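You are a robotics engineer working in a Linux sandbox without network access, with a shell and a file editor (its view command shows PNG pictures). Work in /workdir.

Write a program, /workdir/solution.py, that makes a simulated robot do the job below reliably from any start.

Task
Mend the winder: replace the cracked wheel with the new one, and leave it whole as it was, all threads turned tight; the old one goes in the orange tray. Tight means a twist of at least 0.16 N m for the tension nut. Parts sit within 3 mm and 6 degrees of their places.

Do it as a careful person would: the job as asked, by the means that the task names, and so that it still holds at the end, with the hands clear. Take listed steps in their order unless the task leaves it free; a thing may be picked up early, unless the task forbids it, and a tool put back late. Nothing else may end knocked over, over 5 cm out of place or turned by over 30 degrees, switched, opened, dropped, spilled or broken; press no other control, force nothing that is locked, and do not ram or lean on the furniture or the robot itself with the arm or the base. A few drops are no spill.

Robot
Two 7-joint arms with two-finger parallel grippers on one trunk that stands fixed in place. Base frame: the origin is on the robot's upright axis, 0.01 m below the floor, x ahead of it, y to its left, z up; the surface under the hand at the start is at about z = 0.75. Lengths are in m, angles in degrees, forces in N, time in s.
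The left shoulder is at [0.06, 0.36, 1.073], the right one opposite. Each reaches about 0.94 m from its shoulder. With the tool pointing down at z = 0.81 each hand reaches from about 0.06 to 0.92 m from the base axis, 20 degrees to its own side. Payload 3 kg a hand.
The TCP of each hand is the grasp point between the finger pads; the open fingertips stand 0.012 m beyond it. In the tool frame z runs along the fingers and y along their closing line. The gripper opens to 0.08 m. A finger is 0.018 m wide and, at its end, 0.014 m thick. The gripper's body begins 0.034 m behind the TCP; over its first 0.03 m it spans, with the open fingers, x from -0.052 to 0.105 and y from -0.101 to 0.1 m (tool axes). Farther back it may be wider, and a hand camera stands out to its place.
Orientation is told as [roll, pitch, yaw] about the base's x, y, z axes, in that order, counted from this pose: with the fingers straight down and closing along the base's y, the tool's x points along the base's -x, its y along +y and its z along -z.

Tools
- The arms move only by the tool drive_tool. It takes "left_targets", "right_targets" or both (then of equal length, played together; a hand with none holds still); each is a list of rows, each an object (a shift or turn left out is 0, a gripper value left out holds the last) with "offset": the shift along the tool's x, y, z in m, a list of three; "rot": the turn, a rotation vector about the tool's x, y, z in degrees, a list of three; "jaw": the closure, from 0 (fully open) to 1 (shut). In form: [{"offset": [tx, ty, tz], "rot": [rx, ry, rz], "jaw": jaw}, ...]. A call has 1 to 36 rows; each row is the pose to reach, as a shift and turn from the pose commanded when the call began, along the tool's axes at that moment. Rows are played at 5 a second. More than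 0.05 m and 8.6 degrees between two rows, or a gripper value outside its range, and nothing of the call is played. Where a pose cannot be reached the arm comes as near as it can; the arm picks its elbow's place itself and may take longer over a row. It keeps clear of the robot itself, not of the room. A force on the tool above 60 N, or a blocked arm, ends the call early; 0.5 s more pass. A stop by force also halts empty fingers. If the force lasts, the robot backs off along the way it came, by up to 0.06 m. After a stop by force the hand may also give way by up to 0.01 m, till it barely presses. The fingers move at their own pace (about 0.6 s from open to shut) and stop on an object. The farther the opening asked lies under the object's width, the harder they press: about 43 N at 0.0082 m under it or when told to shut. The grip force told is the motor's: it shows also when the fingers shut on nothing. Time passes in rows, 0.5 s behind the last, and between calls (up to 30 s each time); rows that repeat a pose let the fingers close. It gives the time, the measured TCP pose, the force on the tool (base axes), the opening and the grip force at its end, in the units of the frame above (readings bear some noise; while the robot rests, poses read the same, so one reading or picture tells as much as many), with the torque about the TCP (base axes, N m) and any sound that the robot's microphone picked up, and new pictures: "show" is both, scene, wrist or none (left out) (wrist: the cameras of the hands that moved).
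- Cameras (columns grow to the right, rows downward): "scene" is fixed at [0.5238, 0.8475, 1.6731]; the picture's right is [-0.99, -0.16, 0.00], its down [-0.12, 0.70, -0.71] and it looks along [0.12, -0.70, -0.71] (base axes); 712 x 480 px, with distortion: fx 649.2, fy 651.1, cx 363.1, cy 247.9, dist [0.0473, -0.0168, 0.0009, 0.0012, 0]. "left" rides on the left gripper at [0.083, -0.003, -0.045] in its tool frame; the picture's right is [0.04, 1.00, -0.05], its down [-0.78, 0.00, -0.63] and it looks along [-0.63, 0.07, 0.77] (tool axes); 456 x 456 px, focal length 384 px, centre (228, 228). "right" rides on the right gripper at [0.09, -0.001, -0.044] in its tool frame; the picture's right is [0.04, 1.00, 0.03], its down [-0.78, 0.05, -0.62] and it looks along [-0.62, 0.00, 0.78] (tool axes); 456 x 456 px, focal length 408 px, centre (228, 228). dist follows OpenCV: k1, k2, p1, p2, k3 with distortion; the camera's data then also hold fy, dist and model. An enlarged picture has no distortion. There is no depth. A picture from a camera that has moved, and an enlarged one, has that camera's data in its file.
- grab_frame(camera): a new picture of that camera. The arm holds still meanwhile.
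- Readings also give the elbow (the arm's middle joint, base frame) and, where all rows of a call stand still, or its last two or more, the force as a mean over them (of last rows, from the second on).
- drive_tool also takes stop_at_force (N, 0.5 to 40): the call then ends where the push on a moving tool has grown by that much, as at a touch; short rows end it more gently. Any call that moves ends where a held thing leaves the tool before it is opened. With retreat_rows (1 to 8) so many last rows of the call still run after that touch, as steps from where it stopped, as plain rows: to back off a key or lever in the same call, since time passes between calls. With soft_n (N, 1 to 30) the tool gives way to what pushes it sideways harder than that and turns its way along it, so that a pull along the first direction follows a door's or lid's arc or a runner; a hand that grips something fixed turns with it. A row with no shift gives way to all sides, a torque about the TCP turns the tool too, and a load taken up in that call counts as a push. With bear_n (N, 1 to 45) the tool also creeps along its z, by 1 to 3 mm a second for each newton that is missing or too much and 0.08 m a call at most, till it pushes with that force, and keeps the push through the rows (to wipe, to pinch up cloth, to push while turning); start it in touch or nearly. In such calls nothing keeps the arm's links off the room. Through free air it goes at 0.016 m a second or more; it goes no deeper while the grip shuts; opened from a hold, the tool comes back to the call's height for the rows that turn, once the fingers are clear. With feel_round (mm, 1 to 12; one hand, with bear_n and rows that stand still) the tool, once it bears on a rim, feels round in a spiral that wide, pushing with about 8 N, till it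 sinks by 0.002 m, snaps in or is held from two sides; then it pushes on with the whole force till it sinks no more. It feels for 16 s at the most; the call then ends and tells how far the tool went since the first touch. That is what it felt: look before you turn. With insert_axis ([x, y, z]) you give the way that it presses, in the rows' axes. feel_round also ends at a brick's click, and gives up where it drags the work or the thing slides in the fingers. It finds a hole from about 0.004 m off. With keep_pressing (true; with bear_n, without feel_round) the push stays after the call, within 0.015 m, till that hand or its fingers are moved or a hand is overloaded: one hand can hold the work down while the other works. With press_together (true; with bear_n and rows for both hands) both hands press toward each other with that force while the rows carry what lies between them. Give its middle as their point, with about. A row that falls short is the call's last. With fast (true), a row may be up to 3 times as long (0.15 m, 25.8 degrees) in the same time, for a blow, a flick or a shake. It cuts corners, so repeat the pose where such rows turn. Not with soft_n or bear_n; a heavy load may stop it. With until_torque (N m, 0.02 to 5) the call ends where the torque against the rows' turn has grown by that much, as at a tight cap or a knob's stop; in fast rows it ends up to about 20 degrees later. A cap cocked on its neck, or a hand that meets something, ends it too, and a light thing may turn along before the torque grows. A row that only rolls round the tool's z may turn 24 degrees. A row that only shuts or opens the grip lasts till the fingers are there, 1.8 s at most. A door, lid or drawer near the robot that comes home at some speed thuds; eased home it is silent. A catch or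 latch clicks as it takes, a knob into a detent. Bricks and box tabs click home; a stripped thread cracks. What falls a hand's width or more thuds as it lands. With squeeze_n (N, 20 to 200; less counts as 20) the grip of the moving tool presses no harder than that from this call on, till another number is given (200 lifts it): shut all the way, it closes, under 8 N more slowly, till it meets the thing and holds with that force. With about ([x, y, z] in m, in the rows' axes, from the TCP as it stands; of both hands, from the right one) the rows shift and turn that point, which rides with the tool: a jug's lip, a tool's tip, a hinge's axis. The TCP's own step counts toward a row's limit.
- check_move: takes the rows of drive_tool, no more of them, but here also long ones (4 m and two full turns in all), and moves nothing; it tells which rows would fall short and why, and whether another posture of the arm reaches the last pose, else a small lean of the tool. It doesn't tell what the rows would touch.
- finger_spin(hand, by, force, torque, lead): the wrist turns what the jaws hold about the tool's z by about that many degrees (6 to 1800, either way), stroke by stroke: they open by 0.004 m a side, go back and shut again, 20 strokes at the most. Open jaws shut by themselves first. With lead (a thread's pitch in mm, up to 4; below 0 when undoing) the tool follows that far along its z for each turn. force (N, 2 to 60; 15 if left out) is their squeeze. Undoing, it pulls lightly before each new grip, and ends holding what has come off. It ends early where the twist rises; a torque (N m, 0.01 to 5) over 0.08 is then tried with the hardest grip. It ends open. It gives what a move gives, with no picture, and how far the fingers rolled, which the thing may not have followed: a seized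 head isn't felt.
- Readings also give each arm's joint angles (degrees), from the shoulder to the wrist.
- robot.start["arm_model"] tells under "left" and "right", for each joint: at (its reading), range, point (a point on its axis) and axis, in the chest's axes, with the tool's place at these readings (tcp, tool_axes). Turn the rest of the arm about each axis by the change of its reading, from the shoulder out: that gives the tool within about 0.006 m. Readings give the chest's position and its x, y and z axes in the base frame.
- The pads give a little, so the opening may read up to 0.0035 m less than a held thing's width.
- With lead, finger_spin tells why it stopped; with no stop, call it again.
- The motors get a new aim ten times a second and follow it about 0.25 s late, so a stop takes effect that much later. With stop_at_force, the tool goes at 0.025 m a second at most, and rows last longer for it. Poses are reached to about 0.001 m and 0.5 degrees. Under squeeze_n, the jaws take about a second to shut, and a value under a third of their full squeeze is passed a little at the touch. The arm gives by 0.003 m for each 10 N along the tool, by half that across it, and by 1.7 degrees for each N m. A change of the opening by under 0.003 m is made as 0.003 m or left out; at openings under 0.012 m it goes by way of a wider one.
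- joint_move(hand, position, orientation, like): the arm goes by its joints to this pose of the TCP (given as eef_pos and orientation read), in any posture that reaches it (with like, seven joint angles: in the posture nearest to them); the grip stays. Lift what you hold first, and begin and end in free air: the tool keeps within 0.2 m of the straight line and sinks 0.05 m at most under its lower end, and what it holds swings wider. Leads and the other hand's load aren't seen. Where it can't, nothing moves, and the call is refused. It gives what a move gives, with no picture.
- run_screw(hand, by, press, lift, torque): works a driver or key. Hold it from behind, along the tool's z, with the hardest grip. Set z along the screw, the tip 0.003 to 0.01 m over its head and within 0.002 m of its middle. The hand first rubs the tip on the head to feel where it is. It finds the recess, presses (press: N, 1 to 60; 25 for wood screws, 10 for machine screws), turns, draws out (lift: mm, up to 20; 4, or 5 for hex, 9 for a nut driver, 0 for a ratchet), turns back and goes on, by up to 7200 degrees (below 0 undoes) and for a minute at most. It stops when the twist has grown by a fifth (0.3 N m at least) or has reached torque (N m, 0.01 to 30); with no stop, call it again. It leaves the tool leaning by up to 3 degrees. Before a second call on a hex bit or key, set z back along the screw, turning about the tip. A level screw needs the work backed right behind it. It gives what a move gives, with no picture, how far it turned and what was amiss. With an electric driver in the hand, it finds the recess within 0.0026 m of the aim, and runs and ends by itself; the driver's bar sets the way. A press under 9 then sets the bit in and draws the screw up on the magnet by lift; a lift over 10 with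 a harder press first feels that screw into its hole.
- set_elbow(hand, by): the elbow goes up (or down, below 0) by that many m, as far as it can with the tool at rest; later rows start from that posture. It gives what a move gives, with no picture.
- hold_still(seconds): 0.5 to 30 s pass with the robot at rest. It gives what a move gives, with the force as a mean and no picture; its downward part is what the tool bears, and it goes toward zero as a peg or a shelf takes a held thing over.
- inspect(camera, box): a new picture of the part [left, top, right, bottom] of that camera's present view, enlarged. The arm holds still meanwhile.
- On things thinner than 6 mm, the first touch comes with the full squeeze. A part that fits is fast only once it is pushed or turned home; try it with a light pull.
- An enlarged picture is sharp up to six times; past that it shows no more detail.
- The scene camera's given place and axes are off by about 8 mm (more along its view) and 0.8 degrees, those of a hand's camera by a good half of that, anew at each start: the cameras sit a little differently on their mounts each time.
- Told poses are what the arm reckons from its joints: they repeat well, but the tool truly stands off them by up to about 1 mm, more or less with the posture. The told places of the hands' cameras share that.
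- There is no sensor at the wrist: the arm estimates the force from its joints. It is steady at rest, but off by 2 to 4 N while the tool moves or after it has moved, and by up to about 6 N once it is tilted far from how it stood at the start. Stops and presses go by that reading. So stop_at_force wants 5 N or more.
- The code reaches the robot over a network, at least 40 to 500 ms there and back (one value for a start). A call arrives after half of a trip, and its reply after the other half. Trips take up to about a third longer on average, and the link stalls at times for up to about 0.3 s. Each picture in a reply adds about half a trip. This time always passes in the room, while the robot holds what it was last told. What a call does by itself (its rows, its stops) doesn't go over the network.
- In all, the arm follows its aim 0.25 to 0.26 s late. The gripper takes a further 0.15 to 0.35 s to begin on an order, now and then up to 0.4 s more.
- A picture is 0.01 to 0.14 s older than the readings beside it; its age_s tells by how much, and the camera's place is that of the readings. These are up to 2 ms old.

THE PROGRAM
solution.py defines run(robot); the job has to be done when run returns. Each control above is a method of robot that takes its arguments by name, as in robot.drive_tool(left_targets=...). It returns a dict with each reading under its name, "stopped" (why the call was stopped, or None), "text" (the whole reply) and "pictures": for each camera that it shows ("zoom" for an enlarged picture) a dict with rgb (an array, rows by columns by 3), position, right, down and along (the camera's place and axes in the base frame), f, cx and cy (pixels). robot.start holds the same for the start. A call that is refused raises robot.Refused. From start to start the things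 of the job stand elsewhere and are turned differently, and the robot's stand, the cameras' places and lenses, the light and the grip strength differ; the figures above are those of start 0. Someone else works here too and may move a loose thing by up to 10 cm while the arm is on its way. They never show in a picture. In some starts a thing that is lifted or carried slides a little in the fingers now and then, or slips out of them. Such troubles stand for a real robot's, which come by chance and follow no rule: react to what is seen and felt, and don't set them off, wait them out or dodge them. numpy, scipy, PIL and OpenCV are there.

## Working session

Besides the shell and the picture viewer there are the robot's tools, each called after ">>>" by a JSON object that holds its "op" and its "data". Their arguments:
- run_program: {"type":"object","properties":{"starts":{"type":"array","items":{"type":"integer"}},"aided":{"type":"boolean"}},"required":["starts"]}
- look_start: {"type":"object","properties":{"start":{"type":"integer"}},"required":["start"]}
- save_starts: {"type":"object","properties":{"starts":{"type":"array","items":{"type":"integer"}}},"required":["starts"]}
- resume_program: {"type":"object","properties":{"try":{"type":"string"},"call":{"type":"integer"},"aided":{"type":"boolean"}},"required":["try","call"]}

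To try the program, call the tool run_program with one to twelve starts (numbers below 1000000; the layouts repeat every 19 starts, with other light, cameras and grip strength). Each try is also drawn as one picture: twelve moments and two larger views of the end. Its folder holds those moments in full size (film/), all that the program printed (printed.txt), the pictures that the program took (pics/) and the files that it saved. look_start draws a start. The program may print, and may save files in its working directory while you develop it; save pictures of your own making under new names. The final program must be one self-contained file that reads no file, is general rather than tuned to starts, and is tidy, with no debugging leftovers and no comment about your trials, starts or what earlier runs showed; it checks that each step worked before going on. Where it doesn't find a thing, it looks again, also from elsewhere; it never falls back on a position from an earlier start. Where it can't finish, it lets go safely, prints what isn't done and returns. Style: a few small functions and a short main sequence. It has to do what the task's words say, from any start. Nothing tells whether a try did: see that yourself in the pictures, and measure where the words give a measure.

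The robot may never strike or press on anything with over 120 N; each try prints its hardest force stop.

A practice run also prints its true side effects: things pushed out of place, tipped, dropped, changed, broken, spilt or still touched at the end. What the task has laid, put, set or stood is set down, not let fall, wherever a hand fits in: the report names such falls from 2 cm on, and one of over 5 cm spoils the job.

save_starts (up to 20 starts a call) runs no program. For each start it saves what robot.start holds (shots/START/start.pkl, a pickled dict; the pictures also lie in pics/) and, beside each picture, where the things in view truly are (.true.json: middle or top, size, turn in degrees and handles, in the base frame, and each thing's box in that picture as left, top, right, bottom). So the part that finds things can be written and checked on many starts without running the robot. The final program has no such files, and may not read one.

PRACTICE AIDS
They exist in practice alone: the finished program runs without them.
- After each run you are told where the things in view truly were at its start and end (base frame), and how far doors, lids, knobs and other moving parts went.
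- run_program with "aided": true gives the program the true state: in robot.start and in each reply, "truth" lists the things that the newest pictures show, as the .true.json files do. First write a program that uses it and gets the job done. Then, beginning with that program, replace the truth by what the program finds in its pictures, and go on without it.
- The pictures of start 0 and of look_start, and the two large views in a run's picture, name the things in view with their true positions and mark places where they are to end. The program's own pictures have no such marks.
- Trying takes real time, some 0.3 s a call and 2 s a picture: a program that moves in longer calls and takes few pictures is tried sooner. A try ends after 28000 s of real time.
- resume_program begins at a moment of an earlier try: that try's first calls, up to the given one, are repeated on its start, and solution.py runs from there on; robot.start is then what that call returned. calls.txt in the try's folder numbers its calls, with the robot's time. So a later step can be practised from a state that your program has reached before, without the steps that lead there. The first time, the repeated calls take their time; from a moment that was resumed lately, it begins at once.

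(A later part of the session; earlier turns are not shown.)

```bash
cd /workdir && wc -l dev/main.py && sed -n 1,520p dev/main.py
```

```text
830 dev/main.py
"""Mend the bobbin winder: swap its cracked wheel for the new one.

The nut, spring and disc come off the spindle and wait on free table, the cracked wheel goes
into the tray, and the stack is rebuilt on the new wheel. Things are found with the hand
cameras; heights and seats are checked by touch. Lengths are in m and angles in degrees.
"""
from collections import namedtuple
from dataclasses import dataclass

import cv2
import numpy as np
from scipy import ndimage
from scipy.optimize import least_squares
from scipy.signal import fftconvolve
from scipy.spatial.transform import Rotation

UP = np.array([0.0, 0.0, 1.0])
ROUGH_TABLE = 0.745     # only serves the first pictures, until the table is touched
FINGERTIP = 0.0123      # beyond the TCP
HOVER = 0.145           # the TCP travels this high over the table
PITCHES = (0, -15, 15, 25, 35)  # of the hand in a grip; below -15 its camera meets the table
STROKE = 270            # of the wrist on the nut
TIGHT = 0.24            # N m; the 0.16 asked for, with a margin for the reading

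# The winder at nominal size; heights count from the table.
DECK, SPINDLE_TIP = 0.045, 0.100
FELT_RADIUS, PLATE_RADIUS, FELT_TO_PLATE, SPINDLE_AHEAD = 0.0162, 0.0175, 0.1386, 0.006
TRAY_FLOOR, TRAY_RIM = 0.004, 0.025
THREAD, NUT_TRAVEL = 0.001, 0.0077

Circle = namedtuple("Circle", "place radius score colour plain")
Box = namedtuple("Box", "place yaw size")
Grip = namedtuple("Grip", "margin yaw pitch")


@dataclass
class Part:
    name: str
    colour: str
    radius: float
    height: float
    seat: float                 # of its underside on the spindle
    hold: float                 # of the TCP over its underside
    place: np.ndarray = None    # middle of its underside; None on the spindle


def make_parts(scale):
    """Nut, spring, disc, cracked wheel and new wheel at the winder's measured size."""
    rows = [("tension nut", "dark", 0.014, 0.015, 0.090, 0.013),
            ("tension spring", "dark", 0.00825, 0.018, 0.072, 0.015),
            ("pressure disc", "light", 0.016, 0.008, 0.064, 0.012),
            ("cracked wheel", "yellow", 0.019, 0.013, 0.051, 0.0185),
            ("new wheel", "light", 0.019, 0.013, 0.051, 0.0185)]
    return [Part(name, colour, radius * scale, height * scale, seat * scale,
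                 max(hold * scale, FINGERTIP + 0.0015))
            for name, colour, radius, height, seat, hold in rows]


class Failed(Exception):
    """A step that could not be done."""


class Slipped(Exception):
    """The part in the hand is gone."""


# ---------------------------------------------------------------- geometry

def heading(yaw):
    angle = np.radians(yaw)
    return np.stack([np.cos(angle), np.sin(angle), 0 * angle], -1)


def bearing(vector):
    return np.degrees(np.arctan2(vector[1], vector[0]))


def at_height(point, z):
    return np.array([point[0], point[1], z])


def apart(a, b):
    """Level distance between points."""
    return np.linalg.norm((a - b)[..., :2], axis=-1)


def grid(xs, ys, z):
    return np.stack(np.meshgrid(xs, ys, [z], indexing="ij"), -1)[:, :, 0]


def outside(box, points):
    """Level distance of points from a box's outline, negative within it."""
    local = (points - box.place) @ heading(box.yaw + np.array([0, 90])).T
    return (abs(local) - box.size / 2).max(-1)


def tool_axes(angles):
    """The tool's axes as columns, for [roll, pitch, yaw]."""
    return Rotation.from_euler("xyz", angles, degrees=True).as_matrix() * [-1, 1, -1]


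# ---------------------------------------------------------------- seeing

class View:
    """A hand camera's picture, and where it was taken from."""

    def __init__(self, picture, tool, camera_error):
        self.rgb = np.float32(picture["rgb"])
        self.eye = np.array(picture["position"]) + tool @ camera_error
        self.off_fingers = tool @ [1, 0, 1.2]
        self.axes = np.array([picture["right"], picture["down"], picture["along"]])
        self.focal, self.middle = picture["f"], np.array([picture["cx"], picture["cy"]]) - 0.5

    def colours(self, points):
        """The colours at a 2-D array of points, and which of them are in the picture."""
        local = (points - self.eye) @ self.axes.T
        pixels = np.float32(self.middle + self.focal * local[..., :2] / local[..., 2:].clip(0.01))
        seen = ((pixels >= 0) & (pixels <= len(self.rgb) - 1)).all(-1)
        seen &= (points - self.eye) @ self.off_fingers > 0
        return cv2.remap(self.rgb, pixels, None, cv2.INTER_LINEAR, None, cv2.BORDER_REPLICATE), seen

    def plan(self, z):
        """The level z as seen from straight above: points, their spacing, colours, in view."""
        drop = self.eye[2] - z
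        steps = np.linspace(-1, 1, 400) * (0.07 + 0.65 * drop)
        points = self.eye - self.axes[2] * drop / self.axes[2, 2] + grid(steps, steps, 0)
        return (points, steps[1] - steps[0], *self.colours(points))


def edges(rgb):
    """Squared gradients as complex numbers, so that both senses of an edge count alike."""
    dx, dy = (ndimage.gaussian_filter(np.sqrt(rgb), (1, 1, 0), order)
              for order in ((1, 0, 0), (0, 1, 0)))
    return ((dx + 1j * dy) ** 2).mean(-1)


def measure_circle(view, place, radius, score, wall):
    """Fit a roughly known circle to its rim and tell how its face looks. With a wall of some
    height under it, the wall's foot serves as the rim on the camera's side."""
    rays, radii = heading(np.arange(0, 360, 5)), radius + np.linspace(-0.0025, 0.0025, 49)
    hubs = place - np.outer(rays @ (view.eye - place) > radius, wall * UP)
    rim = np.sqrt(view.colours(hubs[:, None] + rays[:, None] * radii[:, None])[0])
    step = np.linalg.norm(ndimage.gaussian_filter1d(rim, 4, axis=1, order=1), axis=2)
    dx, dy, radius = least_squares(lambda x: ((rays + UP) @ x - radii[step.argmax(1)]) / 0.0002,
                                   [0, 0, radius], loss="cauchy", x_scale=0.001).x
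    place = place + [dx, dy, 0]
    rings = view.colours(place + rays * radius * np.array([0.45, 0.6, 0.75, 1.5])[:, None, None])[0]
    red, green, blue = np.median(rings[:3], (0, 1))
    colour = ("red" if red > 1.7 * green else "yellow" if red > 1.5 * blue + 15 else
              "dark" if green < 0.8 * np.percentile(rings[3].max(-1), 75) else "light")
    return Circle(place, radius, score, colour, np.mean(abs(rings[:3, :, 1] - green) < 0.1 * green))


def find_circles(view, z, radius, slack, wall=0):
    """Level circles at height z, within the share `slack` of that radius."""
    points, cell, rgb, seen = view.plan(z)
    field = edges(rgb)
    field *= seen / (abs(field) + 0.005)
    half = int(1.3 * radius / cell) + 1
    offsets = np.arange(-half, half + 1)[:, None] + 1j * np.arange(-half, half + 1)
    radii, scores = radius * np.arange(1 - slack, 1.01 + slack, 0.03), []
    for ring in np.exp(-(abs(offsets) - radii[:, None, None] / cell) ** 2):
        kernel = ring * np.exp(-2j * np.angle(offsets)) / ring.sum()
        scores.append(fftconvolve(field, kernel, "same").real)
    best, which = np.max(scores, 0), np.argmax(scores, 0)
    peaks = (best == ndimage.maximum_filter(best, half)) & (best > 0.55)
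    return [measure_circle(view, *peak, wall)
            for peak in zip(points[peaks], radii[which[peaks]], best[peaks])]


def find_patches(mask, seen, cell, least, most):
    """The connected patches of a plan's mask that have such an area and are wholly in view."""
    labels, _ = ndimage.label(mask & seen)
    areas = np.bincount(labels.ravel()) * cell ** 2
    patches = [labels == k for k in np.flatnonzero((areas > least) & (areas < most)) if k]
    return [patch for patch in patches if seen[ndimage.binary_dilation(patch)].all()]


def find_winder(view, table, scale=1.03, slack=0.17):
    """The winder, known by the red felt and the black plate on either side of its spindle."""
    circles = find_circles(view, table + DECK * scale, 0.0168 * scale, slack + 0.04)
    found = []
    for felt in (c for c in circles if c.colour == "red"):
        for plate in (c for c in circles if c.colour == "dark"):
            size = apart(felt.place, plate.place) / FELT_TO_PLATE
            sizes = np.array([felt.radius / FELT_RADIUS, plate.radius / PLATE_RADIUS])
            if abs(size / scale - 1) < slack and np.allclose(sizes, size, rtol=0.08):
                yaw = bearing(felt.place - plate.place) - 90
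                axis = (felt.place + plate.place) / 2 - SPINDLE_AHEAD * size * heading(yaw)
                found.append(Box(axis, yaw, size * np.array([0.09, 0.19])))
    return found


def find_tray(view, table):
    """The tray: an orange rectangle about as large as a palm."""
    points, cell, rgb, seen = view.plan(table + TRAY_RIM / 2)
    orange = (rgb[..., 0] > 1.5 * rgb[..., 1]) & (rgb[..., 0] > 0.4 * np.median(rgb[seen]))
    found = []
    for patch in find_patches(orange, seen, cell, 0.002, 0.025):
        outline = cv2.convexHull(np.float32(points[patch][:, :2]))
        middle, size, yaw = cv2.minAreaRect(outline)
        if 0.075 < min(size) and max(size) < 0.17 and cv2.contourArea(outline) > 0.85 * np.prod(size):
            place = at_height(middle, table + TRAY_FLOOR)
            slant = heading(yaw + np.array([0, 90])) @ (place - view.eye) / (view.eye[2] - table)
            found.append(Box(place, yaw, size - TRAY_RIM * abs(slant)))
    return found


def find_spring(view, part, support):
    """The spring: a dark patch of its size."""
    points, cell, rgb, seen = view.plan(support + part.height / 2)
    grey = rgb.max(-1)
    dark = grey < 0.55 * ndimage.grey_closing(grey, int(0.045 / cell))
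    dark = ndimage.binary_fill_holes(ndimage.grey_closing(dark, int(0.003 / cell) + 1))
    found = []
    for patch in find_patches(dark, seen, cell, 0.00012, 0.0007):
        middle, size, _ = cv2.minAreaRect(np.float32(points[patch][:, :2]))
        around = ndimage.binary_dilation(patch, iterations=int(0.008 / cell)) & ~patch
        if (1.6 * part.radius < min(size) < 2.8 * part.radius and max(size) < 5 * part.radius
                and patch.sum() * cell ** 2 > 0.6 * np.prod(size)
                and np.percentile(grey[patch], 30) < 0.45 * np.median(grey[around])):
            found.append(Circle(at_height(middle, support + part.height), part.radius, 1, "dark", 0))
    return found


def find_part(view, part, support):
    """The part's top, supposing that it rests at the height `support`."""
    if part.name == "tension spring":
        return find_spring(view, part, support)
    wall = part.height * (part.colour == "dark")
    return [c for c in find_circles(view, support + part.height, part.radius, 0.06, wall)
            if c.score > 0.68 and c.colour == part.colour and abs(c.radius / part.radius - 1) < 0.085
            and (c.colour != "light" or c.plain > 0.8)]


# ---------------------------------------------------------------- the hands

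class Hand:
    """One arm with its gripper and camera."""

    def __init__(self, robot, name):
        self.robot, self.name, self.reply = robot, name, robot.start
        self.side = 1 if name == "left" else -1
        self.shoulder = np.array([0.06, 0.36 * self.side, 1.073])
        self.rest = np.array([0.385, 0.48 * self.side, 1.12])
        self.camera_error = np.zeros(3)     # in tool axes
        self.load = None

    def read(self, key):
        return np.array(self.reply[f"{self.name}_{key}"], float)

    @property
    def tcp(self):
        return self.read("eef_pos")

    @property
    def angles(self):
        """Roll, pitch and yaw, the yaw counted on through the wrist's whole travel."""
        roll, pitch, yaw = self.read("orientation")
        wrist = bearing(self.tcp - self.shoulder) + self.side * self.read("joint angles")[6]
        return np.array([roll, pitch, yaw + 360 * round((wrist - yaw) / 360)])

    def middle_yaw(self, point):
        """The yaw at this point from which the wrist can turn 150 degrees either way."""
        return bearing(point - self.shoulder) - 45 * self.side

    def spare_reach(self, point, along=-UP):
        return 0.797 - np.linalg.norm(point - 0.2 * along - self.shoulder, axis=-1)

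    def holds(self, part):
        return self.read("finger_force") > 5 and -0.004 < self.read("width") - 2 * part.radius < 0.003

    def drive(self, rows, **options):
        """Play rows; returns why they were stopped, or None."""
        self.reply = self.robot.drive_tool(**{f"{self.name}_targets": rows}, **options)
        stopped = self.reply["stopped"]
        if self.load and ("left the tool" in (stopped or "") or not self.holds(self.load)):
            self.load = None
            raise Slipped
        return stopped

    def jaws(self, width, squeeze=30):
        self.load = None
        self.drive([{"jaw": float(1 - width / 0.08)}], squeeze_n=squeeze)

    def grip(self, part, squeeze=30):
        """Shut the jaws; tells whether they met something as wide as the part."""
        self.jaws(0, squeeze)
        self.load = part if self.holds(part) else None
        return self.load is part

    def move(self, point, yaw=None, pitch=0, step=0.04, **options):
        """Go straight to a pose, by `step` a row; returns why it was stopped, or None."""
        start, axes = self.angles, tool_axes(self.angles)
        turn = np.array([0, pitch, start[2] if yaw is None else yaw]) - start
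        shift = (point - self.tcp) @ axes
        count = int(max(np.linalg.norm(shift) / step, np.linalg.norm(turn) / 8)) + 1
        rows = [{"offset": (shift * share).tolist(),
                 "rot": Rotation.from_matrix(axes.T @ tool_axes(start + turn * share))
                                .as_rotvec(degrees=True).tolist()}
                for share in np.minimum(np.arange(1, count + 2) / count, 1)]
        stopped = self.drive(rows[:36], **options)
        return stopped if stopped or count <= 36 else self.move(point, yaw, pitch, step, **options)

    def feel(self, point, pitch=0, step=0.003, force=6):
        """Go slowly toward a point and stop at a touch."""
        return self.move(point, None, pitch, step, stop_at_force=force)

    def travel(self, point, yaw, pitch=0):
        """Move through free air, as near to the point as the arm reaches."""
        out = point - at_height(self.shoulder, point[2])
        point = point + out / np.linalg.norm(out) * min(
            self.spare_reach(point, tool_axes([0, pitch, yaw])[:, 2]) + 0.003, 0)
        yaw = self.middle_yaw(point) + np.clip((yaw - self.middle_yaw(point) + 180) % 360 - 180, -150, 150)
        stopped = self.move(point, yaw, pitch)
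        if stopped:
            raise Failed(f"the {self.name} arm is held up: {stopped}")

    def twist(self, yaw, step=23, **options):
        """Roll the wrist to this yaw; a falling yaw screws down."""
        angle = self.angles[2] - yaw
        count = int(abs(angle) / step) + 1
        return self.drive([{"rot": [0, 0, float(angle * k / count)]} for k in range(1, count + 1)][:36],
                          **options)

    def look(self):
        picture = self.robot.grab_frame(camera=self.name)["pictures"][self.name]
        return View(picture, tool_axes(self.angles), self.camera_error)


def hand_clearance(obstacles, tcp, axes, opening):
    """How far fingers, body and camera keep from the obstacles, for each set of tool axes."""
    near = obstacles[apart(obstacles, tcp) < 0.16] - tcp
    x, y, z = np.moveaxis(near @ axes, -1, 0)
    blocks = [(-0.010, 0.010, opening / 2 + 0.017, FINGERTIP),
              (-0.045, 0.035, 0.101, -0.034),
              (0, 0.110, 0.025, -0.030)]
    gaps = [np.max([x0 - x, x - x1, abs(y) - half_width, z - front], 0)
            for x0, x1, half_width, front in blocks]
    return np.min(gaps, (0, 2), initial=1)


# ---------------------------------------------------------------- the bench

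class Bench:
    """What is known of the table and the things on it, and the ways to look at them."""

    def __init__(self, robot):
        self.hands = [Hand(robot, "left"), Hand(robot, "right")]
        self.table, self.scale = ROUGH_TABLE, 1.0
        self.main = self.winder = self.tray = None
        self.parts = []
        self.cells = self.room = self.clutter = None

    def rise(self, hand):
        if hand.tcp[2] < self.table + HOVER - 0.01:
            hand.move(at_height(hand.tcp, self.table + HOVER), pitch=hand.angles[1], step=0.025)

    def withdraw(self, hand):
        if apart(hand.tcp, hand.rest) > 0.01:
            self.rise(hand)
            hand.travel(hand.rest, 0)

    def hover(self, hand, point, yaw, pitch=0, height=HOVER):
        """Bring a hand over a point, with the other one out of the way."""
        self.withdraw(self.hands[hand is self.hands[0]])
        self.rise(hand)
        hand.travel(at_height(point, self.table + height), yaw, pitch)

    def survey(self, height=0.375, hands=None):
        """Views of all the table within reach."""
        for hand in hands or self.hands:
            for x, ys in ((0.385, (0.4, 0.2, 0.0)), (0.58, (0.0, 0.2, 0.4))):
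                for y in ys:
                    self.hover(hand, (x, y * hand.side), 0, height=height)
                    yield hand.look()

    def views_of(self, hand, point):
        """The present view, then views from round the point, then of the whole table."""
        yield hand.look()
        yaw = hand.angles[2]
        for turn, height in ((0, 0.26), (90, 0.22), (-90, 0.22), (180, 0.26)):
            self.hover(hand, point, yaw + turn, height=height)
            yield hand.look()
        yield from self.survey(0.32, sorted(self.hands, key=lambda other: other is not hand))

    def search(self, hand, name, find, point):
        """What `find` sees nearest to the point where the thing was last."""
        for view in self.views_of(hand, point):
            found = find(view)
            if found:
                return min(found, key=lambda thing: apart(thing.place, point))
        raise Failed(f"the {name} is not to be seen")

    def see_part(self, view, part):
        """Sightings of a loose part on the table, in the tray or on the winder's deck."""
        found = []
        for level in (0, TRAY_FLOOR, DECK * self.scale):
            found += [c for c in find_part(view, part, self.table + level) if self.level_at(c.place) == level]
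        return found

    def level_at(self, point):
        if outside(self.winder, point) < 0:
            return DECK * self.scale
        return TRAY_FLOOR if outside(self.tray, point) < 0 else 0

    def spindle_yaw(self):
        """The hand works along the winder, with its camera on the robot's side."""
        return (self.winder.yaw + 90) % 180 - 90

    def spindle(self, height):
        return at_height(self.winder.place, self.table + height)

    def sight_winder(self):
        """Look at the winder until it is where it was last seen."""
        for _ in range(6):
            last, yaw = self.winder.place, self.spindle_yaw()
            self.hover(self.main, last - 0.03 * heading(yaw), yaw, height=0.205)
            self.winder = self.search(self.main, "winder",
                                      lambda view: find_winder(view, self.table, self.scale, 0.05), last)
            if apart(self.winder.place, last) < 0.002:
                return
        raise Failed("the winder does not stand still")

    def sight_tray(self, hand):
        """Look at the tray until it is where it was last seen."""
        for _ in range(6):
            last = self.tray.place
            yaw = bearing(last - hand.shoulder)
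            self.hover(hand, last - 0.04 * heading(yaw), yaw, height=0.18)
            self.tray = self.search(hand, "tray", lambda view: find_tray(view, self.table), last)
            if apart(self.tray.place, last) < 0.005:
                return
        raise Failed("the tray does not stand still")

    def map_table(self, views, new_wheel):
        """Find the bare table; whatever else is behind it is taken to rise as a leaflet does."""
        cell = 0.002
        cells = grid(np.arange(0.3, 1.05, cell), np.arange(-0.75, 0.75, cell), self.table)
        nearest, plain = np.full(cells.shape[:2], np.inf), np.zeros(cells.shape[:2], bool)
        for view in views:
            rgb, seen = view.colours(cells)
            detail = np.linalg.norm(ndimage.gaussian_laplace(np.sqrt(rgb), 1.2, axes=(0, 1)), axis=2)
            marks, _ = ndimage.label(detail > max(0.1, 3.5 * np.median(detail[seen])), np.ones((3, 3)))
            marked = (marks > 0) & (np.bincount(marks.ravel())[marks] > 12)
            use = seen & (apart(cells, view.eye) < nearest)
            nearest[use] = apart(cells, view.eye)[use]
            plain[use] = (~marked & (rgb.mean(-1) > 0.35 * np.percentile(view.rgb, 90)))[use]
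        room = ndimage.distance_transform_edt(plain) * cell
        fields, _ = ndimage.label(room > 0.014)
        level = (fields > 0) & (np.bincount(fields.ravel())[fields] * cell ** 2 > 0.012)
        known = ((outside(self.winder, cells) < 0.035) | (outside(self.tray, cells) < 0.035)
                 | (apart(cells, new_wheel) < 0.045))
        contact = np.bincount(fields[level & known], minlength=fields.max() + 1)
        bare = contact[fields] > 0.25 * contact.max()
        depth = ndimage.distance_transform_edt(~level & ~ndimage.binary_erosion(known, iterations=7)) * cell - 0.014
        raised = (depth > 0) & (depth < 0.1) & np.maximum.accumulate(bare, 0)
        self.cells, self.room = cells[::4, ::4], (room * bare)[::4, ::4]
        self.clutter = (cells + UP * (0.01 + 1.4 * depth[..., None]))[::4, ::4][raised[::4, ::4]]

    def obstacles(self, but):
        """Points on top of everything that stands on the table, but for one part."""
        winder, scale, circle = self.winder, self.scale, heading(np.arange(0, 360, 30))
        points = [self.clutter,
                  self.cells[outside(winder, self.cells) < 0.003] + UP * DECK * scale,
                  self.cells[abs(outside(self.tray, self.cells)) < 0.004] + UP * TRAY_RIM]
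        for side, top in ((-0.5, 0.075), (0, SPINDLE_TIP), (0.5, 0.095)):
            foot = self.spindle(0) + side * FELT_TO_PLATE * scale * heading(winder.yaw + 90)
            points += [foot + 0.007 * circle + UP * z * scale for z in np.linspace(0.06, top, 4)]
        for part in self.parts:
            if part is not but:
                foot = self.spindle(part.seat) if part.place is None else part.place
                points.append(foot + part.radius * circle + UP * part.height)
        return np.vstack(points)

    def best_grip(self, hand, part, place, pitches, obstacles):
        """The hand's pose with the most room and reach at a part in this place; upright if it can be."""
        tcp, ahead = place + UP * part.hold, bearing(place - hand.shoulder)
        poses = np.array([(0, pitch, hand.middle_yaw(place) + turn)
                          for pitch in pitches for turn in range(-150, 151, 15)])
        axes = tool_axes(poses)
        above = obstacles[obstacles[:, 2] > place[2] + 0.002]
        margin = np.minimum(hand_clearance(above, tcp, axes, 2 * part.radius + 0.012),
                            hand.spare_reach(tcp, axes[:, :, 2])).clip(max=0.015)
        margin -= 0.012 * (poses[:, 1] != pitches[0])
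        best = np.argmax(margin - 1e-5 * abs(poses[:, 2] - ahead) - 3e-5 * abs(poses[:, 1]))
        return Grip(margin[best], poses[best, 2], poses[best, 1])

    def free_spot(self, part, hand, pitch, taker):
        """Bare table near the winder where `hand` can set the part down and `taker` pick it up."""
        room = np.min([self.room, outside(self.winder, self.cells), outside(self.tray, self.cells)]
                      + [apart(self.cells, other.place) - other.radius for other in self.parts
                         if other is not part and other.place is not None], 0)
        usable = ((room > part.radius + 0.005) & (taker.spare_reach(self.cells) > 0)
                  & (hand.spare_reach(self.cells) > -0.004 * abs(pitch)))
        spots, obstacles = self.cells[usable], self.obstacles(part)
        appeal = room[usable].clip(max=0.06) - 0.06 * apart(spots, self.winder.place)
        best = (-np.inf, None, None)
        for k in np.argsort(-appeal):
            if appeal[k] + 3 * 0.015 < best[0] + 0.003:
                break
            grip = self.best_grip(hand, part, spots[k], [pitch], obstacles)
            margin = min(grip.margin, self.best_grip(taker, part, spots[k], [0], obstacles).margin)
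            if margin > -0.003 and appeal[k] + 3 * margin > best[0]:
                best = (appeal[k] + 3 * margin, spots[k], grip)
        if best[1] is None:
            raise Failed(f"there is no room to set down the {part.name}")
        return best[1:]


# ---------------------------------------------------------------- getting to know the bench

def triangulate(bench, hand, find, point, yaw, height):
    """Look at one thing from several sides and solve for its place and for the level part of the
    camera's mounting error. Returns them with the sightings, or None if these disagree."""
    rows, values, sightings = [0.05 * np.eye(2, 5, 3)], [np.zeros(2)], []
    for turn, back in ((45, 0.03), (0, 0.08), (0, 0.01), (-45, 0.03), (-135, 0.03), (-180, 0.02)):
        facing = yaw + turn * hand.side
        bench.hover(hand, point - back * heading(facing), facing, height=height)
        view = hand.look()
```

```bash
cd /workdir && sed -n '521,1100p' dev/main.py; cat dev/harness.py dev/mk.sh dev/lg.py
```

```text
        for thing in [t for t in find(view) if apart(t.place, point) < 0.04][:1]:
            point = thing.place
            ray = (point - view.eye) / np.linalg.norm(point - view.eye)
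            across = np.eye(3) - np.outer(ray, ray)
            rows.append(across @ np.hstack([np.eye(3), -tool_axes(hand.angles)[:, :2]]))
            values.append(across @ view.eye)
            sightings.append((thing, view.eye))
    rows, values = np.vstack(rows), np.hstack(values)
    solution = np.linalg.lstsq(rows, values, rcond=None)[0]
    if len(sightings) >= 4 and abs(rows @ solution - values).max() < 0.002:
        return solution[:3], solution[3:], sightings


def nearest_sighting(bench, views, name, find):
    """What `find` sees from closest by; the table is looked over again if it sees nothing."""
    for height in (None, 0.44, 0.32):
        views += bench.survey(height) if height else []
        found = [(apart(thing.place, view.eye), thing) for view in views for thing in find(view)]
        if found:
            return min(found, key=lambda pair: pair[0])[1]
    raise Failed(f"the {name} is not to be seen")


def chart(bench, views):
    """Enter the tray, the new wheel and the bare table, at the height and size known so far."""
    bench.parts = make_parts(bench.scale)
    wheel = bench.parts[-1]
    bench.tray = nearest_sighting(bench, views, "tray", lambda view: find_tray(view, bench.table))
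    top = nearest_sighting(bench, views, wheel.name, lambda view: find_part(view, wheel, bench.table))
    wheel.place = at_height(top.place, bench.table)
    bench.map_table(views, wheel.place)


def choose_hand(bench):
    """The hand that reaches the winder and the most bare table beside it."""
    roomy = bench.cells[(bench.room > 0.04) & (apart(bench.cells, bench.winder.place) < 0.3)]
    return max(bench.hands, key=lambda hand: (min(hand.spare_reach(bench.winder.place), 0.02),
                                              np.sum(hand.spare_reach(roomy) > 0.02)))


def touch_table(bench):
    hand = bench.main
    spot, grip = bench.free_spot(bench.parts[0], hand, 0, hand)
    bench.hover(hand, spot, grip.yaw)
    hand.jaws(0.02)
    hand.move(spot + 0.05 * UP, step=0.02)
    for _ in range(3):
        if not hand.feel(spot - 0.03 * UP):
            break
        z = hand.tcp[2]
        hand.move(hand.tcp + 0.008 * UP)
        if hand.feel(spot - 0.03 * UP, step=0.002) and abs(hand.tcp[2] - z) < 0.001:
            return hand.tcp[2] - FINGERTIP
    raise Failed("the table is not felt where it is seen")


def explore(bench):
    """Find the things, choose the working hand, and measure its camera, the table and the winder."""
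    for _ in range(3):
        views = list(bench.survey())
        bench.winder = nearest_sighting(bench, views, "winder", lambda view: find_winder(view, bench.table))
        bench.scale = bench.winder.size[1] / 0.19
        chart(bench, views)
        bench.main = choose_hand(bench)
        solved = triangulate(bench, bench.main, lambda view: find_winder(view, bench.table),
                             bench.winder.place, bench.spindle_yaw(), 0.205)
        if solved:
            break
    else:
        raise Failed("the views of the winder do not agree")
    axis, level_error, sightings = solved
    bench.scale = np.median([box.size[1] / 0.19 * (eye[2] - axis[2]) / (eye[2] - box.place[2])
                             for box, eye in sightings])
    bench.table = touch_table(bench)
    bench.main.camera_error = np.append(level_error, axis[2] - bench.table - DECK * bench.scale)
    bench.winder = bench.winder._replace(place=axis)
    bench.sight_winder()
    chart(bench, views)


# ---------------------------------------------------------------- taking parts

def comes_off(hand):
    """A light pull on the held nut: does it follow?"""
    start = hand.tcp
    hand.move(start + 0.0025 * UP)
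    return hand.tcp[2] - start[2] > 0.0015


def unscrew(bench, hand, nut):
    """Turn the gripped nut off stroke by stroke. The first turn presses the winder down,
    which would otherwise turn along."""
    middle = hand.middle_yaw(bench.winder.place)
    tcp = bench.spindle(nut.seat + nut.hold)
    hand.grip(nut, squeeze=200)
    hand.twist(hand.angles[2] + 40, step=5, bear_n=15)
    hand.move(tcp)
    for _ in range(24):
        hand.twist(middle + STROKE / 2)
        if comes_off(hand):
            return
        tcp = tcp + UP * THREAD * STROKE / 360
        hand.move(tcp)
        hand.jaws(2 * nut.radius + 0.01)
        hand.twist(middle - STROKE / 2)
        if not hand.grip(nut):
            raise Slipped
    raise Failed("the nut does not come off")


def lift_off_spindle(bench, hand, part):
    for _ in range(3):
        if not hand.feel(at_height(hand.tcp, bench.table + HOVER), step=0.005, force=9):
            return
    raise Failed(f"the {part.name} sticks on the spindle")


def take_off(bench, part):
    """Take a part off the spindle; returns the hand, or None if the part isn't there."""
    hand = bench.main
    bench.sight_winder()
    hand.jaws(2 * part.radius + 0.014)
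    bench.hover(hand, bench.winder.place, bench.spindle_yaw())
    hand.feel(bench.spindle(part.seat + part.hold), step=0.005)
    if not hand.grip(part):
        hand.jaws(2 * part.radius + 0.014)
        part.place = bench.spindle(0)
        return None
    if part is bench.parts[0]:
        unscrew(bench, hand, part)
    lift_off_spindle(bench, hand, part)
    return hand


def pick_up(bench, part, taker):
    """One try at a loose part, with `taker` if it reaches; returns the hand that holds it, or None."""
    obstacles = bench.obstacles(part)
    grips = {hand: bench.best_grip(hand, part, part.place, PITCHES, obstacles) for hand in bench.hands}
    hand = max(grips, key=lambda hand: grips[hand].margin + 0.011 * (hand is taker))
    _, yaw, pitch = grips[hand]
    expected = part.place
    bench.hover(hand, expected, yaw)
    hand.jaws(2 * part.radius + 0.012)
    top = bench.search(hand, part.name, lambda view: bench.see_part(view, part), expected).place
    part.place = top - UP * part.height
    if apart(part.place, expected) > 0.003 or abs(hand.angles[2] - yaw) > 20:
        return None
    if not hand.camera_error.any():
        solved = triangulate(bench, hand, lambda view: find_part(view, part, part.place[2]),
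                             top, bearing(top - hand.shoulder), HOVER + 0.02)
        if solved:
            hand.camera_error = np.append(solved[1], solved[0][2] - top[2])
        return None
    hand.move(top + 0.06 * UP, yaw, pitch, step=0.02)
    if not any(apart(c.place, top) < 0.003 for c in find_part(hand.look(), part, part.place[2])):
        return None
    tcp = part.place + UP * part.hold
    hand.feel(tcp, pitch, step=0.005)
    if hand.tcp[2] > tcp[2] + 0.003 or not hand.grip(part):
        hand.jaws(2 * part.radius + 0.012)
        return None
    bench.rise(hand)
    return hand


# ---------------------------------------------------------------- placing parts

def set_down(bench, hand, part, place, grip):
    """Lower the part until it rests, and let go; tells whether it rested where it should."""
    tcp = place + UP * part.hold
    bench.hover(hand, place, grip.yaw, grip.pitch)
    hand.move(tcp + 0.035 * UP, grip.yaw, grip.pitch, step=0.02)
    hand.feel(tcp - 0.01 * UP, grip.pitch)
    if hand.tcp[2] > tcp[2] + 0.007:
        return False
    hand.jaws(2 * part.radius + 0.007)
    part.place = place
    bench.rise(hand)
    return True


def park(bench, hand, part, taker=None):
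    """Set the part on bare table, from where `taker` can pick it up."""
    pitch = 5 * round(hand.angles[1] / 5)
    for _ in range(3):
        spot, grip = bench.free_spot(part, hand, pitch, taker or hand)
        if set_down(bench, hand, part, spot, grip):
            return True
        bench.room = np.minimum(bench.room, apart(bench.cells, spot))
    raise Failed(f"the {part.name} cannot be set down")


def lay_in_tray(bench, hand, part):
    bench.sight_tray(hand)
    place = bench.tray.place
    grip = bench.best_grip(hand, part, place, [0], bench.obstacles(part))
    if hand.spare_reach(place) < -0.003 or not set_down(bench, hand, part, place, grip):
        return False
    return any(outside(bench.tray, c.place) < -part.radius for c in find_part(hand.look(), part, place[2]))


def lower_on_spindle(bench, hand, part, rest, leeway):
    """Slide the held part down the spindle; tells whether it came to the height `rest`."""
    bench.sight_winder()
    tcp = bench.spindle(rest + part.hold)
    bench.hover(hand, tcp, bench.spindle_yaw())
    hand.feel(tcp - 0.004 * UP)
    for _ in range(2):
        if hand.tcp[2] > tcp[2] + leeway:
            hand.drive([{}] * 3, bear_n=5, feel_round=5)
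            hand.move(hand.tcp + 0.001 * UP)
            hand.feel(at_height(hand.tcp, tcp[2] - 0.004))
    if hand.tcp[2] > tcp[2] + leeway:
        lift_off_spindle(bench, hand, part)
        return False
    return True


def fit(bench, hand, part):
    """Seat a wheel, the disc or the spring; a second grip across centres the roomy spring."""
    if not lower_on_spindle(bench, hand, part, part.seat, 0.005):
        return False
    hand.jaws(2 * part.radius + 0.014)
    part.place = None
    if part is bench.parts[1]:
        for yaw in (bench.spindle_yaw() - 90 * hand.side, bench.spindle_yaw()):
            hand.move(bench.spindle(part.seat + part.hold), yaw)
            seated = hand.grip(part)
            hand.jaws(2 * part.radius + 0.014)
            if not seated:
                return False
    bench.rise(hand)
    return True


def screw_on(bench, hand, nut):
    """Start the nut on its thread, run it down and tighten it, pressing the winder down meanwhile."""
    rest = nut.seat + NUT_TRAVEL * bench.scale
    if not lower_on_spindle(bench, hand, nut, rest, 0.0015):
        return False
    middle = hand.middle_yaw(bench.winder.place)
    nut.place = None
    hand.twist(middle + STROKE / 2)
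    for stroke in range(1, 20):
        stopped = hand.twist(middle - STROKE / 2, step=8, bear_n=10, until_torque=0.3)
        if stroke == 1:
            comes_off(hand)
        torque = hand.read("moment")[2]
        hand.jaws(2 * nut.radius + 0.01)
        torque -= hand.read("moment")[2]
        if stopped and abs(torque) > TIGHT:
            bench.rise(hand)
            return True
        hand.twist(middle + STROKE / 2)
        hand.move(bench.spindle(max(rest - stroke * THREAD * STROKE / 360, nut.seat) + nut.hold))
        if not hand.grip(nut):
            raise Slipped
    raise Failed("the nut does not come tight")


# ---------------------------------------------------------------- the job

def bring(bench, part, deliver):
    """Take a part from wherever it is and deliver it. It goes by way of the table if it has to
    change hands or grip, and is looked for and fetched again if it slips."""
    for _ in range(24):
        taker = bench.main
        if deliver is lay_in_tray and taker.spare_reach(bench.tray.place) < 0:
            taker = max(bench.hands, key=lambda hand: hand.spare_reach(bench.tray.place))
        try:
            hand = take_off(bench, part) if part.place is None else pick_up(bench, part, taker)
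            if hand is taker and abs(hand.angles[1]) < 4 and deliver(bench, hand, part):
                return
            if hand and hand.load:
                park(bench, hand, part, taker)
        except Slipped:
            hand = min(bench.hands, key=lambda hand: hand.tcp[2])
            hand.jaws(2 * part.radius + 0.012)
            on_spindle = apart(hand.tcp, bench.winder.place) < 0.06
            part.place = None if on_spindle else at_height(hand.tcp, bench.table)
    raise Failed(f"the {part.name} could not be brought to its place")


def let_go(bench):
    """Set down whatever is still held and take both hands away."""
    for hand in sorted(bench.hands, key=lambda hand: hand.tcp[2]):
        if hand.load and hand.tcp[2] > bench.table + HOVER - 0.01:
            park(bench, hand, hand.load)
        hand.jaws(min(hand.read("width") + 0.01, 0.08))
        bench.withdraw(hand)


def run(robot):
    bench = Bench(robot)
    steps = [("take off the nut", 0, park), ("take off the spring", 1, park),
             ("take off the disc", 2, park), ("put the cracked wheel in the tray", 3, lay_in_tray),
             ("fit the new wheel", 4, fit), ("refit the disc", 2, fit),
             ("refit the spring", 1, fit), ("screw the nut tight", 0, screw_on)]
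    try:
        explore(bench)
        while steps:
            _, index, deliver = steps[0]
            bring(bench, bench.parts[index], deliver)
            steps.pop(0)
    except (Failed, robot.Refused) as trouble:
        print(f"Stopped: {trouble}. Not done: {', '.join(step[0] for step in steps)}.")
    try:
        let_go(bench)
    except (Failed, Slipped, robot.Refused) as trouble:
        print(f"The hands could not be cleared: {trouble}")

# ======== dev harness (not part of the final program)
import time as _time, sys as _sys, traceback as _tb
_run=run
def run(robot):
    L=open('log.txt','w'); np.set_printoptions(precision=4,suppress=True,linewidth=200); G=_run.__globals__; st={'t':0,'d':0,'n':0,'truth':{},'b':None}
    def log(*a): print('%5.1f #%d'%(st['t'],st['n']),' '*st['d'],*a,file=L,flush=True)
    def short(x):
        if isinstance(x,Hand): return x.name
        if isinstance(x,Part): return x.name.split()[-1]+('' if x.place is None else str(x.place))
        if isinstance(x,(Bench,View)): return ''
        if callable(x): return x.__name__
        if isinstance(x,np.ndarray): return str(x) if x.size<7 else ''
        if isinstance(x,(float,np.floating)): return '%.4g'%x
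        if isinstance(x,(tuple,list)): return '('+' '.join(short(i) for i in x[:6])+')'
        return str(x)
    def wrap(o,n):
        f=o[n] if isinstance(o,dict) else getattr(o,n)
        def g(*a,**k):
            if isinstance(a[0],Bench): st['b']=a[0]
            log('>',n,*map(short,a)); st['d']+=1
            try: r=f(*a,**k)
            except Exception as e: st['d']-=1; log('!',n,repr(e)); raise
            st['d']-=1; log('<',n,short(r)[:200]); return r
        g.__name__=n
        if isinstance(o,dict): o[n]=g
        else: setattr(o,n,g)
    for n in 'explore triangulate nearest_sighting choose_hand touch_table comes_off unscrew take_off pick_up set_down park lay_in_tray lower_on_spindle fit screw_on bring let_go stand_up tighten'.split():
        if n in G: wrap(G,n)
    for n in 'search free_spot'.split(): wrap(Bench,n)
    class R:
        start=robot.start; Refused=robot.Refused
        def __getattr__(s,n):
            def f(**k):
                r=getattr(robot,n)(**k); st['n']+=1; st['t']=r.get('t',st['t'])
                if n=='drive_tool':
                    h='left' if 'left_targets' in k else 'right'; b=st['b']; p=np.array(r[h+'_eef_pos'])
                    ex=[l[:150] for l in r['text'].split('\n') if not l.startswith(('t:','left_','right_','chest','right joints','left joints','stops so'))]
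                    ex=['TOUCH' if 'changed by as much' in l else 'TORQUE' if 'torque grew' in l else l for l in ex]
                    log('  .',h[0],len(k[h+'_targets']),' '.join('%s=%s'%(a[:5],v) for a,v in k.items() if 'targets' not in a),'%.4f %.4f h%.4f'%(p[0],p[1],p[2]-(b.table if b else 0)),r[h+'_orientation'],'F',r[h+'_force'],'Mz',r[h+'_moment'][2],'w',r[h+'_width'],r[h+'_finger_force'],*ex)
                for t in r.get('truth') or []:
                    if 'centre' in t and any(w in t['name'] for w in('wheel','tension','pressure','winder','tray','leaflet')):
                        o=st['truth'].get(t['name']); v=(t['centre'],t['yaw'],t['tilt'])
                        if o is None or np.linalg.norm(np.subtract(o[0],v[0]))>0.0009 or abs(o[1]-v[1])>1.5 or o[2]!=v[2]: log('  TRUE',t['name'],*v,t['foot_top_z']); st['truth'][t['name']]=v
                return r
            return f
    t0=_time.process_time()
    try: _run(R())
    except Exception: _tb.print_exc(file=L); raise
    finally:
        b=st['b']; log('END cpu %.0f'%(_time.process_time()-t0),'table',short(b.table),'scale',short(b.scale),[h.camera_error for h in b.hands],short(b.winder))
        import pickle; pickle.dump(dict(table=b.table,scale=b.scale,cells=b.cells,room=b.room,clutter=b.clutter,winder=b.winder and tuple(b.winder),tray=b.tray and tuple(b.tray),err={h.name:h.camera_error for h in b.hands}),open('state.pkl','wb'))
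cd /workdir; cat dev/main.py dev/harness.py > solution.py; python -c "import solution"
import sys,re
run,a,b=sys.argv[1],float(sys.argv[2]),float(sys.argv[3]); mode=sys.argv[4] if len(sys.argv)>4 else ''
for l in open(f'/workdir/runs/{run}/log.txt'):
    m=re.match(r'\s*([\d.]+) #',l)
    if m and not a<=float(m[1])<=b: continue
    if 'q' in mode and re.search(r' \. [lr] ',l): continue
    if 't' not in mode and 'TRUE' in l: continue
    if 'comes_off' in l and 'True' not in l or '> search' in l or '> free_spot' in l: continue
    l=re.sub(r' +',' ',l.rstrip()).replace(', ',',').replace('squee=','sq').replace('stop_=','st')
    print(l[:190])
```

```bash
cd /workdir && ls runs | tail -5; ls runs/014_start4/pics | head -80 | tr '\n' ' '; grep -n "pick_up" runs/014_start4/log.txt | head -6; grep -n "pick_up" runs/014_start17/log.txt | head -30
```

```text
013_start21
013_start27
013_start30
014_start17
014_start4
000_left.json 000_left.png 000_right.json 000_right.png 000_scene.json 000_scene.png 003_left.json 003_left.png 006_left.json 006_left.png 008_left.json 008_left.png 010_left.json 010_left.png 013_left.json 013_left.png 015_left.json 015_left.png 019_right.json 019_right.png 021_right.json 021_right.png 023_right.json 023_right.png 026_right.json 026_right.png 028_right.json 028_right.png 030_right.json 030_right.png 033_right.json 033_right.png 035_right.json 035_right.png 037_right.json 037_right.png 040_right.json 040_right.png 042_right.json 042_right.png 045_right.json 045_right.png 057_right.json 057_right.png 059_right.json 059_right.png 133_right.json 133_right.png 148_right.json 148_right.png 162_right.json 162_right.png 170_right.json 170_right.png 176_right.json 176_right.png 180_right.json 180_right.png 182_right.json 182_right.png 186_right.json 186_right.png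 188_right.json 188_right.png 192_right.json 192_right.png 195_right.json 195_right.png 199_right.json 199_right.png 201_right.json 201_right.png 205_right.json 205_right.png 207_right.json 207_right.png 211_right.json 211_right.png 214_right.json 214_right.png 301:246.4 #145   > pick_up  wheel[ 0.6488 -0.2167  0.7357] right
307:252.6 #150   < pick_up None
308:252.6 #150   > pick_up  wheel[ 0.6503 -0.2184  0.7357] right
315:257.7 #156   < pick_up None
316:257.7 #156   > pick_up  wheel[ 0.6503 -0.2184  0.7357] right
323:262.9 #162   < pick_up None
356:285.2 #154   > pick_up  wheel[0.66   0.082  0.7445] left
370:310.2 #170   < pick_up None
371:310.2 #170   > pick_up  wheel[0.6589 0.0814 0.7445] left
381:326.0 #178   < pick_up left
400:339.2 #186   > pick_up  wheel[ 0.7824 -0.1766  0.7445] right
411:358.4 #195   < pick_up right
428:372.4 #201   > pick_up  disc[ 0.82   -0.262   0.7445] right
436:378.0 #206   < pick_up None
437:378.0 #206   > pick_up  disc[ 0.8201 -0.262   0.7445] right
443:382.0 #210   < pick_up None
444:382.0 #210   > pick_up  disc[ 0.7847 -0.3385  0.7445] right
450:387.1 #215   < pick_up None
451:387.1 #215   > pick_up  disc[ 0.785  -0.3391  0.7445] right
458:393.1 #221   < pick_up None
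459:393.1 #221   > pick_up  disc[ 0.785  -0.3388  0.7445] right
466:399.3 #227   < pick_up None
467:399.3 #227   > pick_up  disc[ 0.7849 -0.3389  0.7445] right
474:405.4 #233   < pick_up None
475:405.4 #233   > pick_up  disc[ 0.7851 -0.3391  0.7445] right
482:411.5 #239   < pick_up None
483:411.5 #239   > pick_up  disc[ 0.7852 -0.3389  0.7445] right
490:417.6 #245   < pick_up None
491:417.6 #245   > pick_up  disc[ 0.7853 -0.3389  0.7445] right
498:423.8 #251   < pick_up None
499:423.8 #251   > pick_up  disc[ 0.785  -0.339   0.7445] right
506:429.9 #257   < pick_up None
507:429.9 #257   > pick_up  disc[ 0.785  -0.3389  0.7445] right
514:436.0 #263   < pick_up None
515:436.0 #263   > pick_up  disc[ 0.7852 -0.3389  0.7445] right
522:442.1 #269   < pick_up None
```

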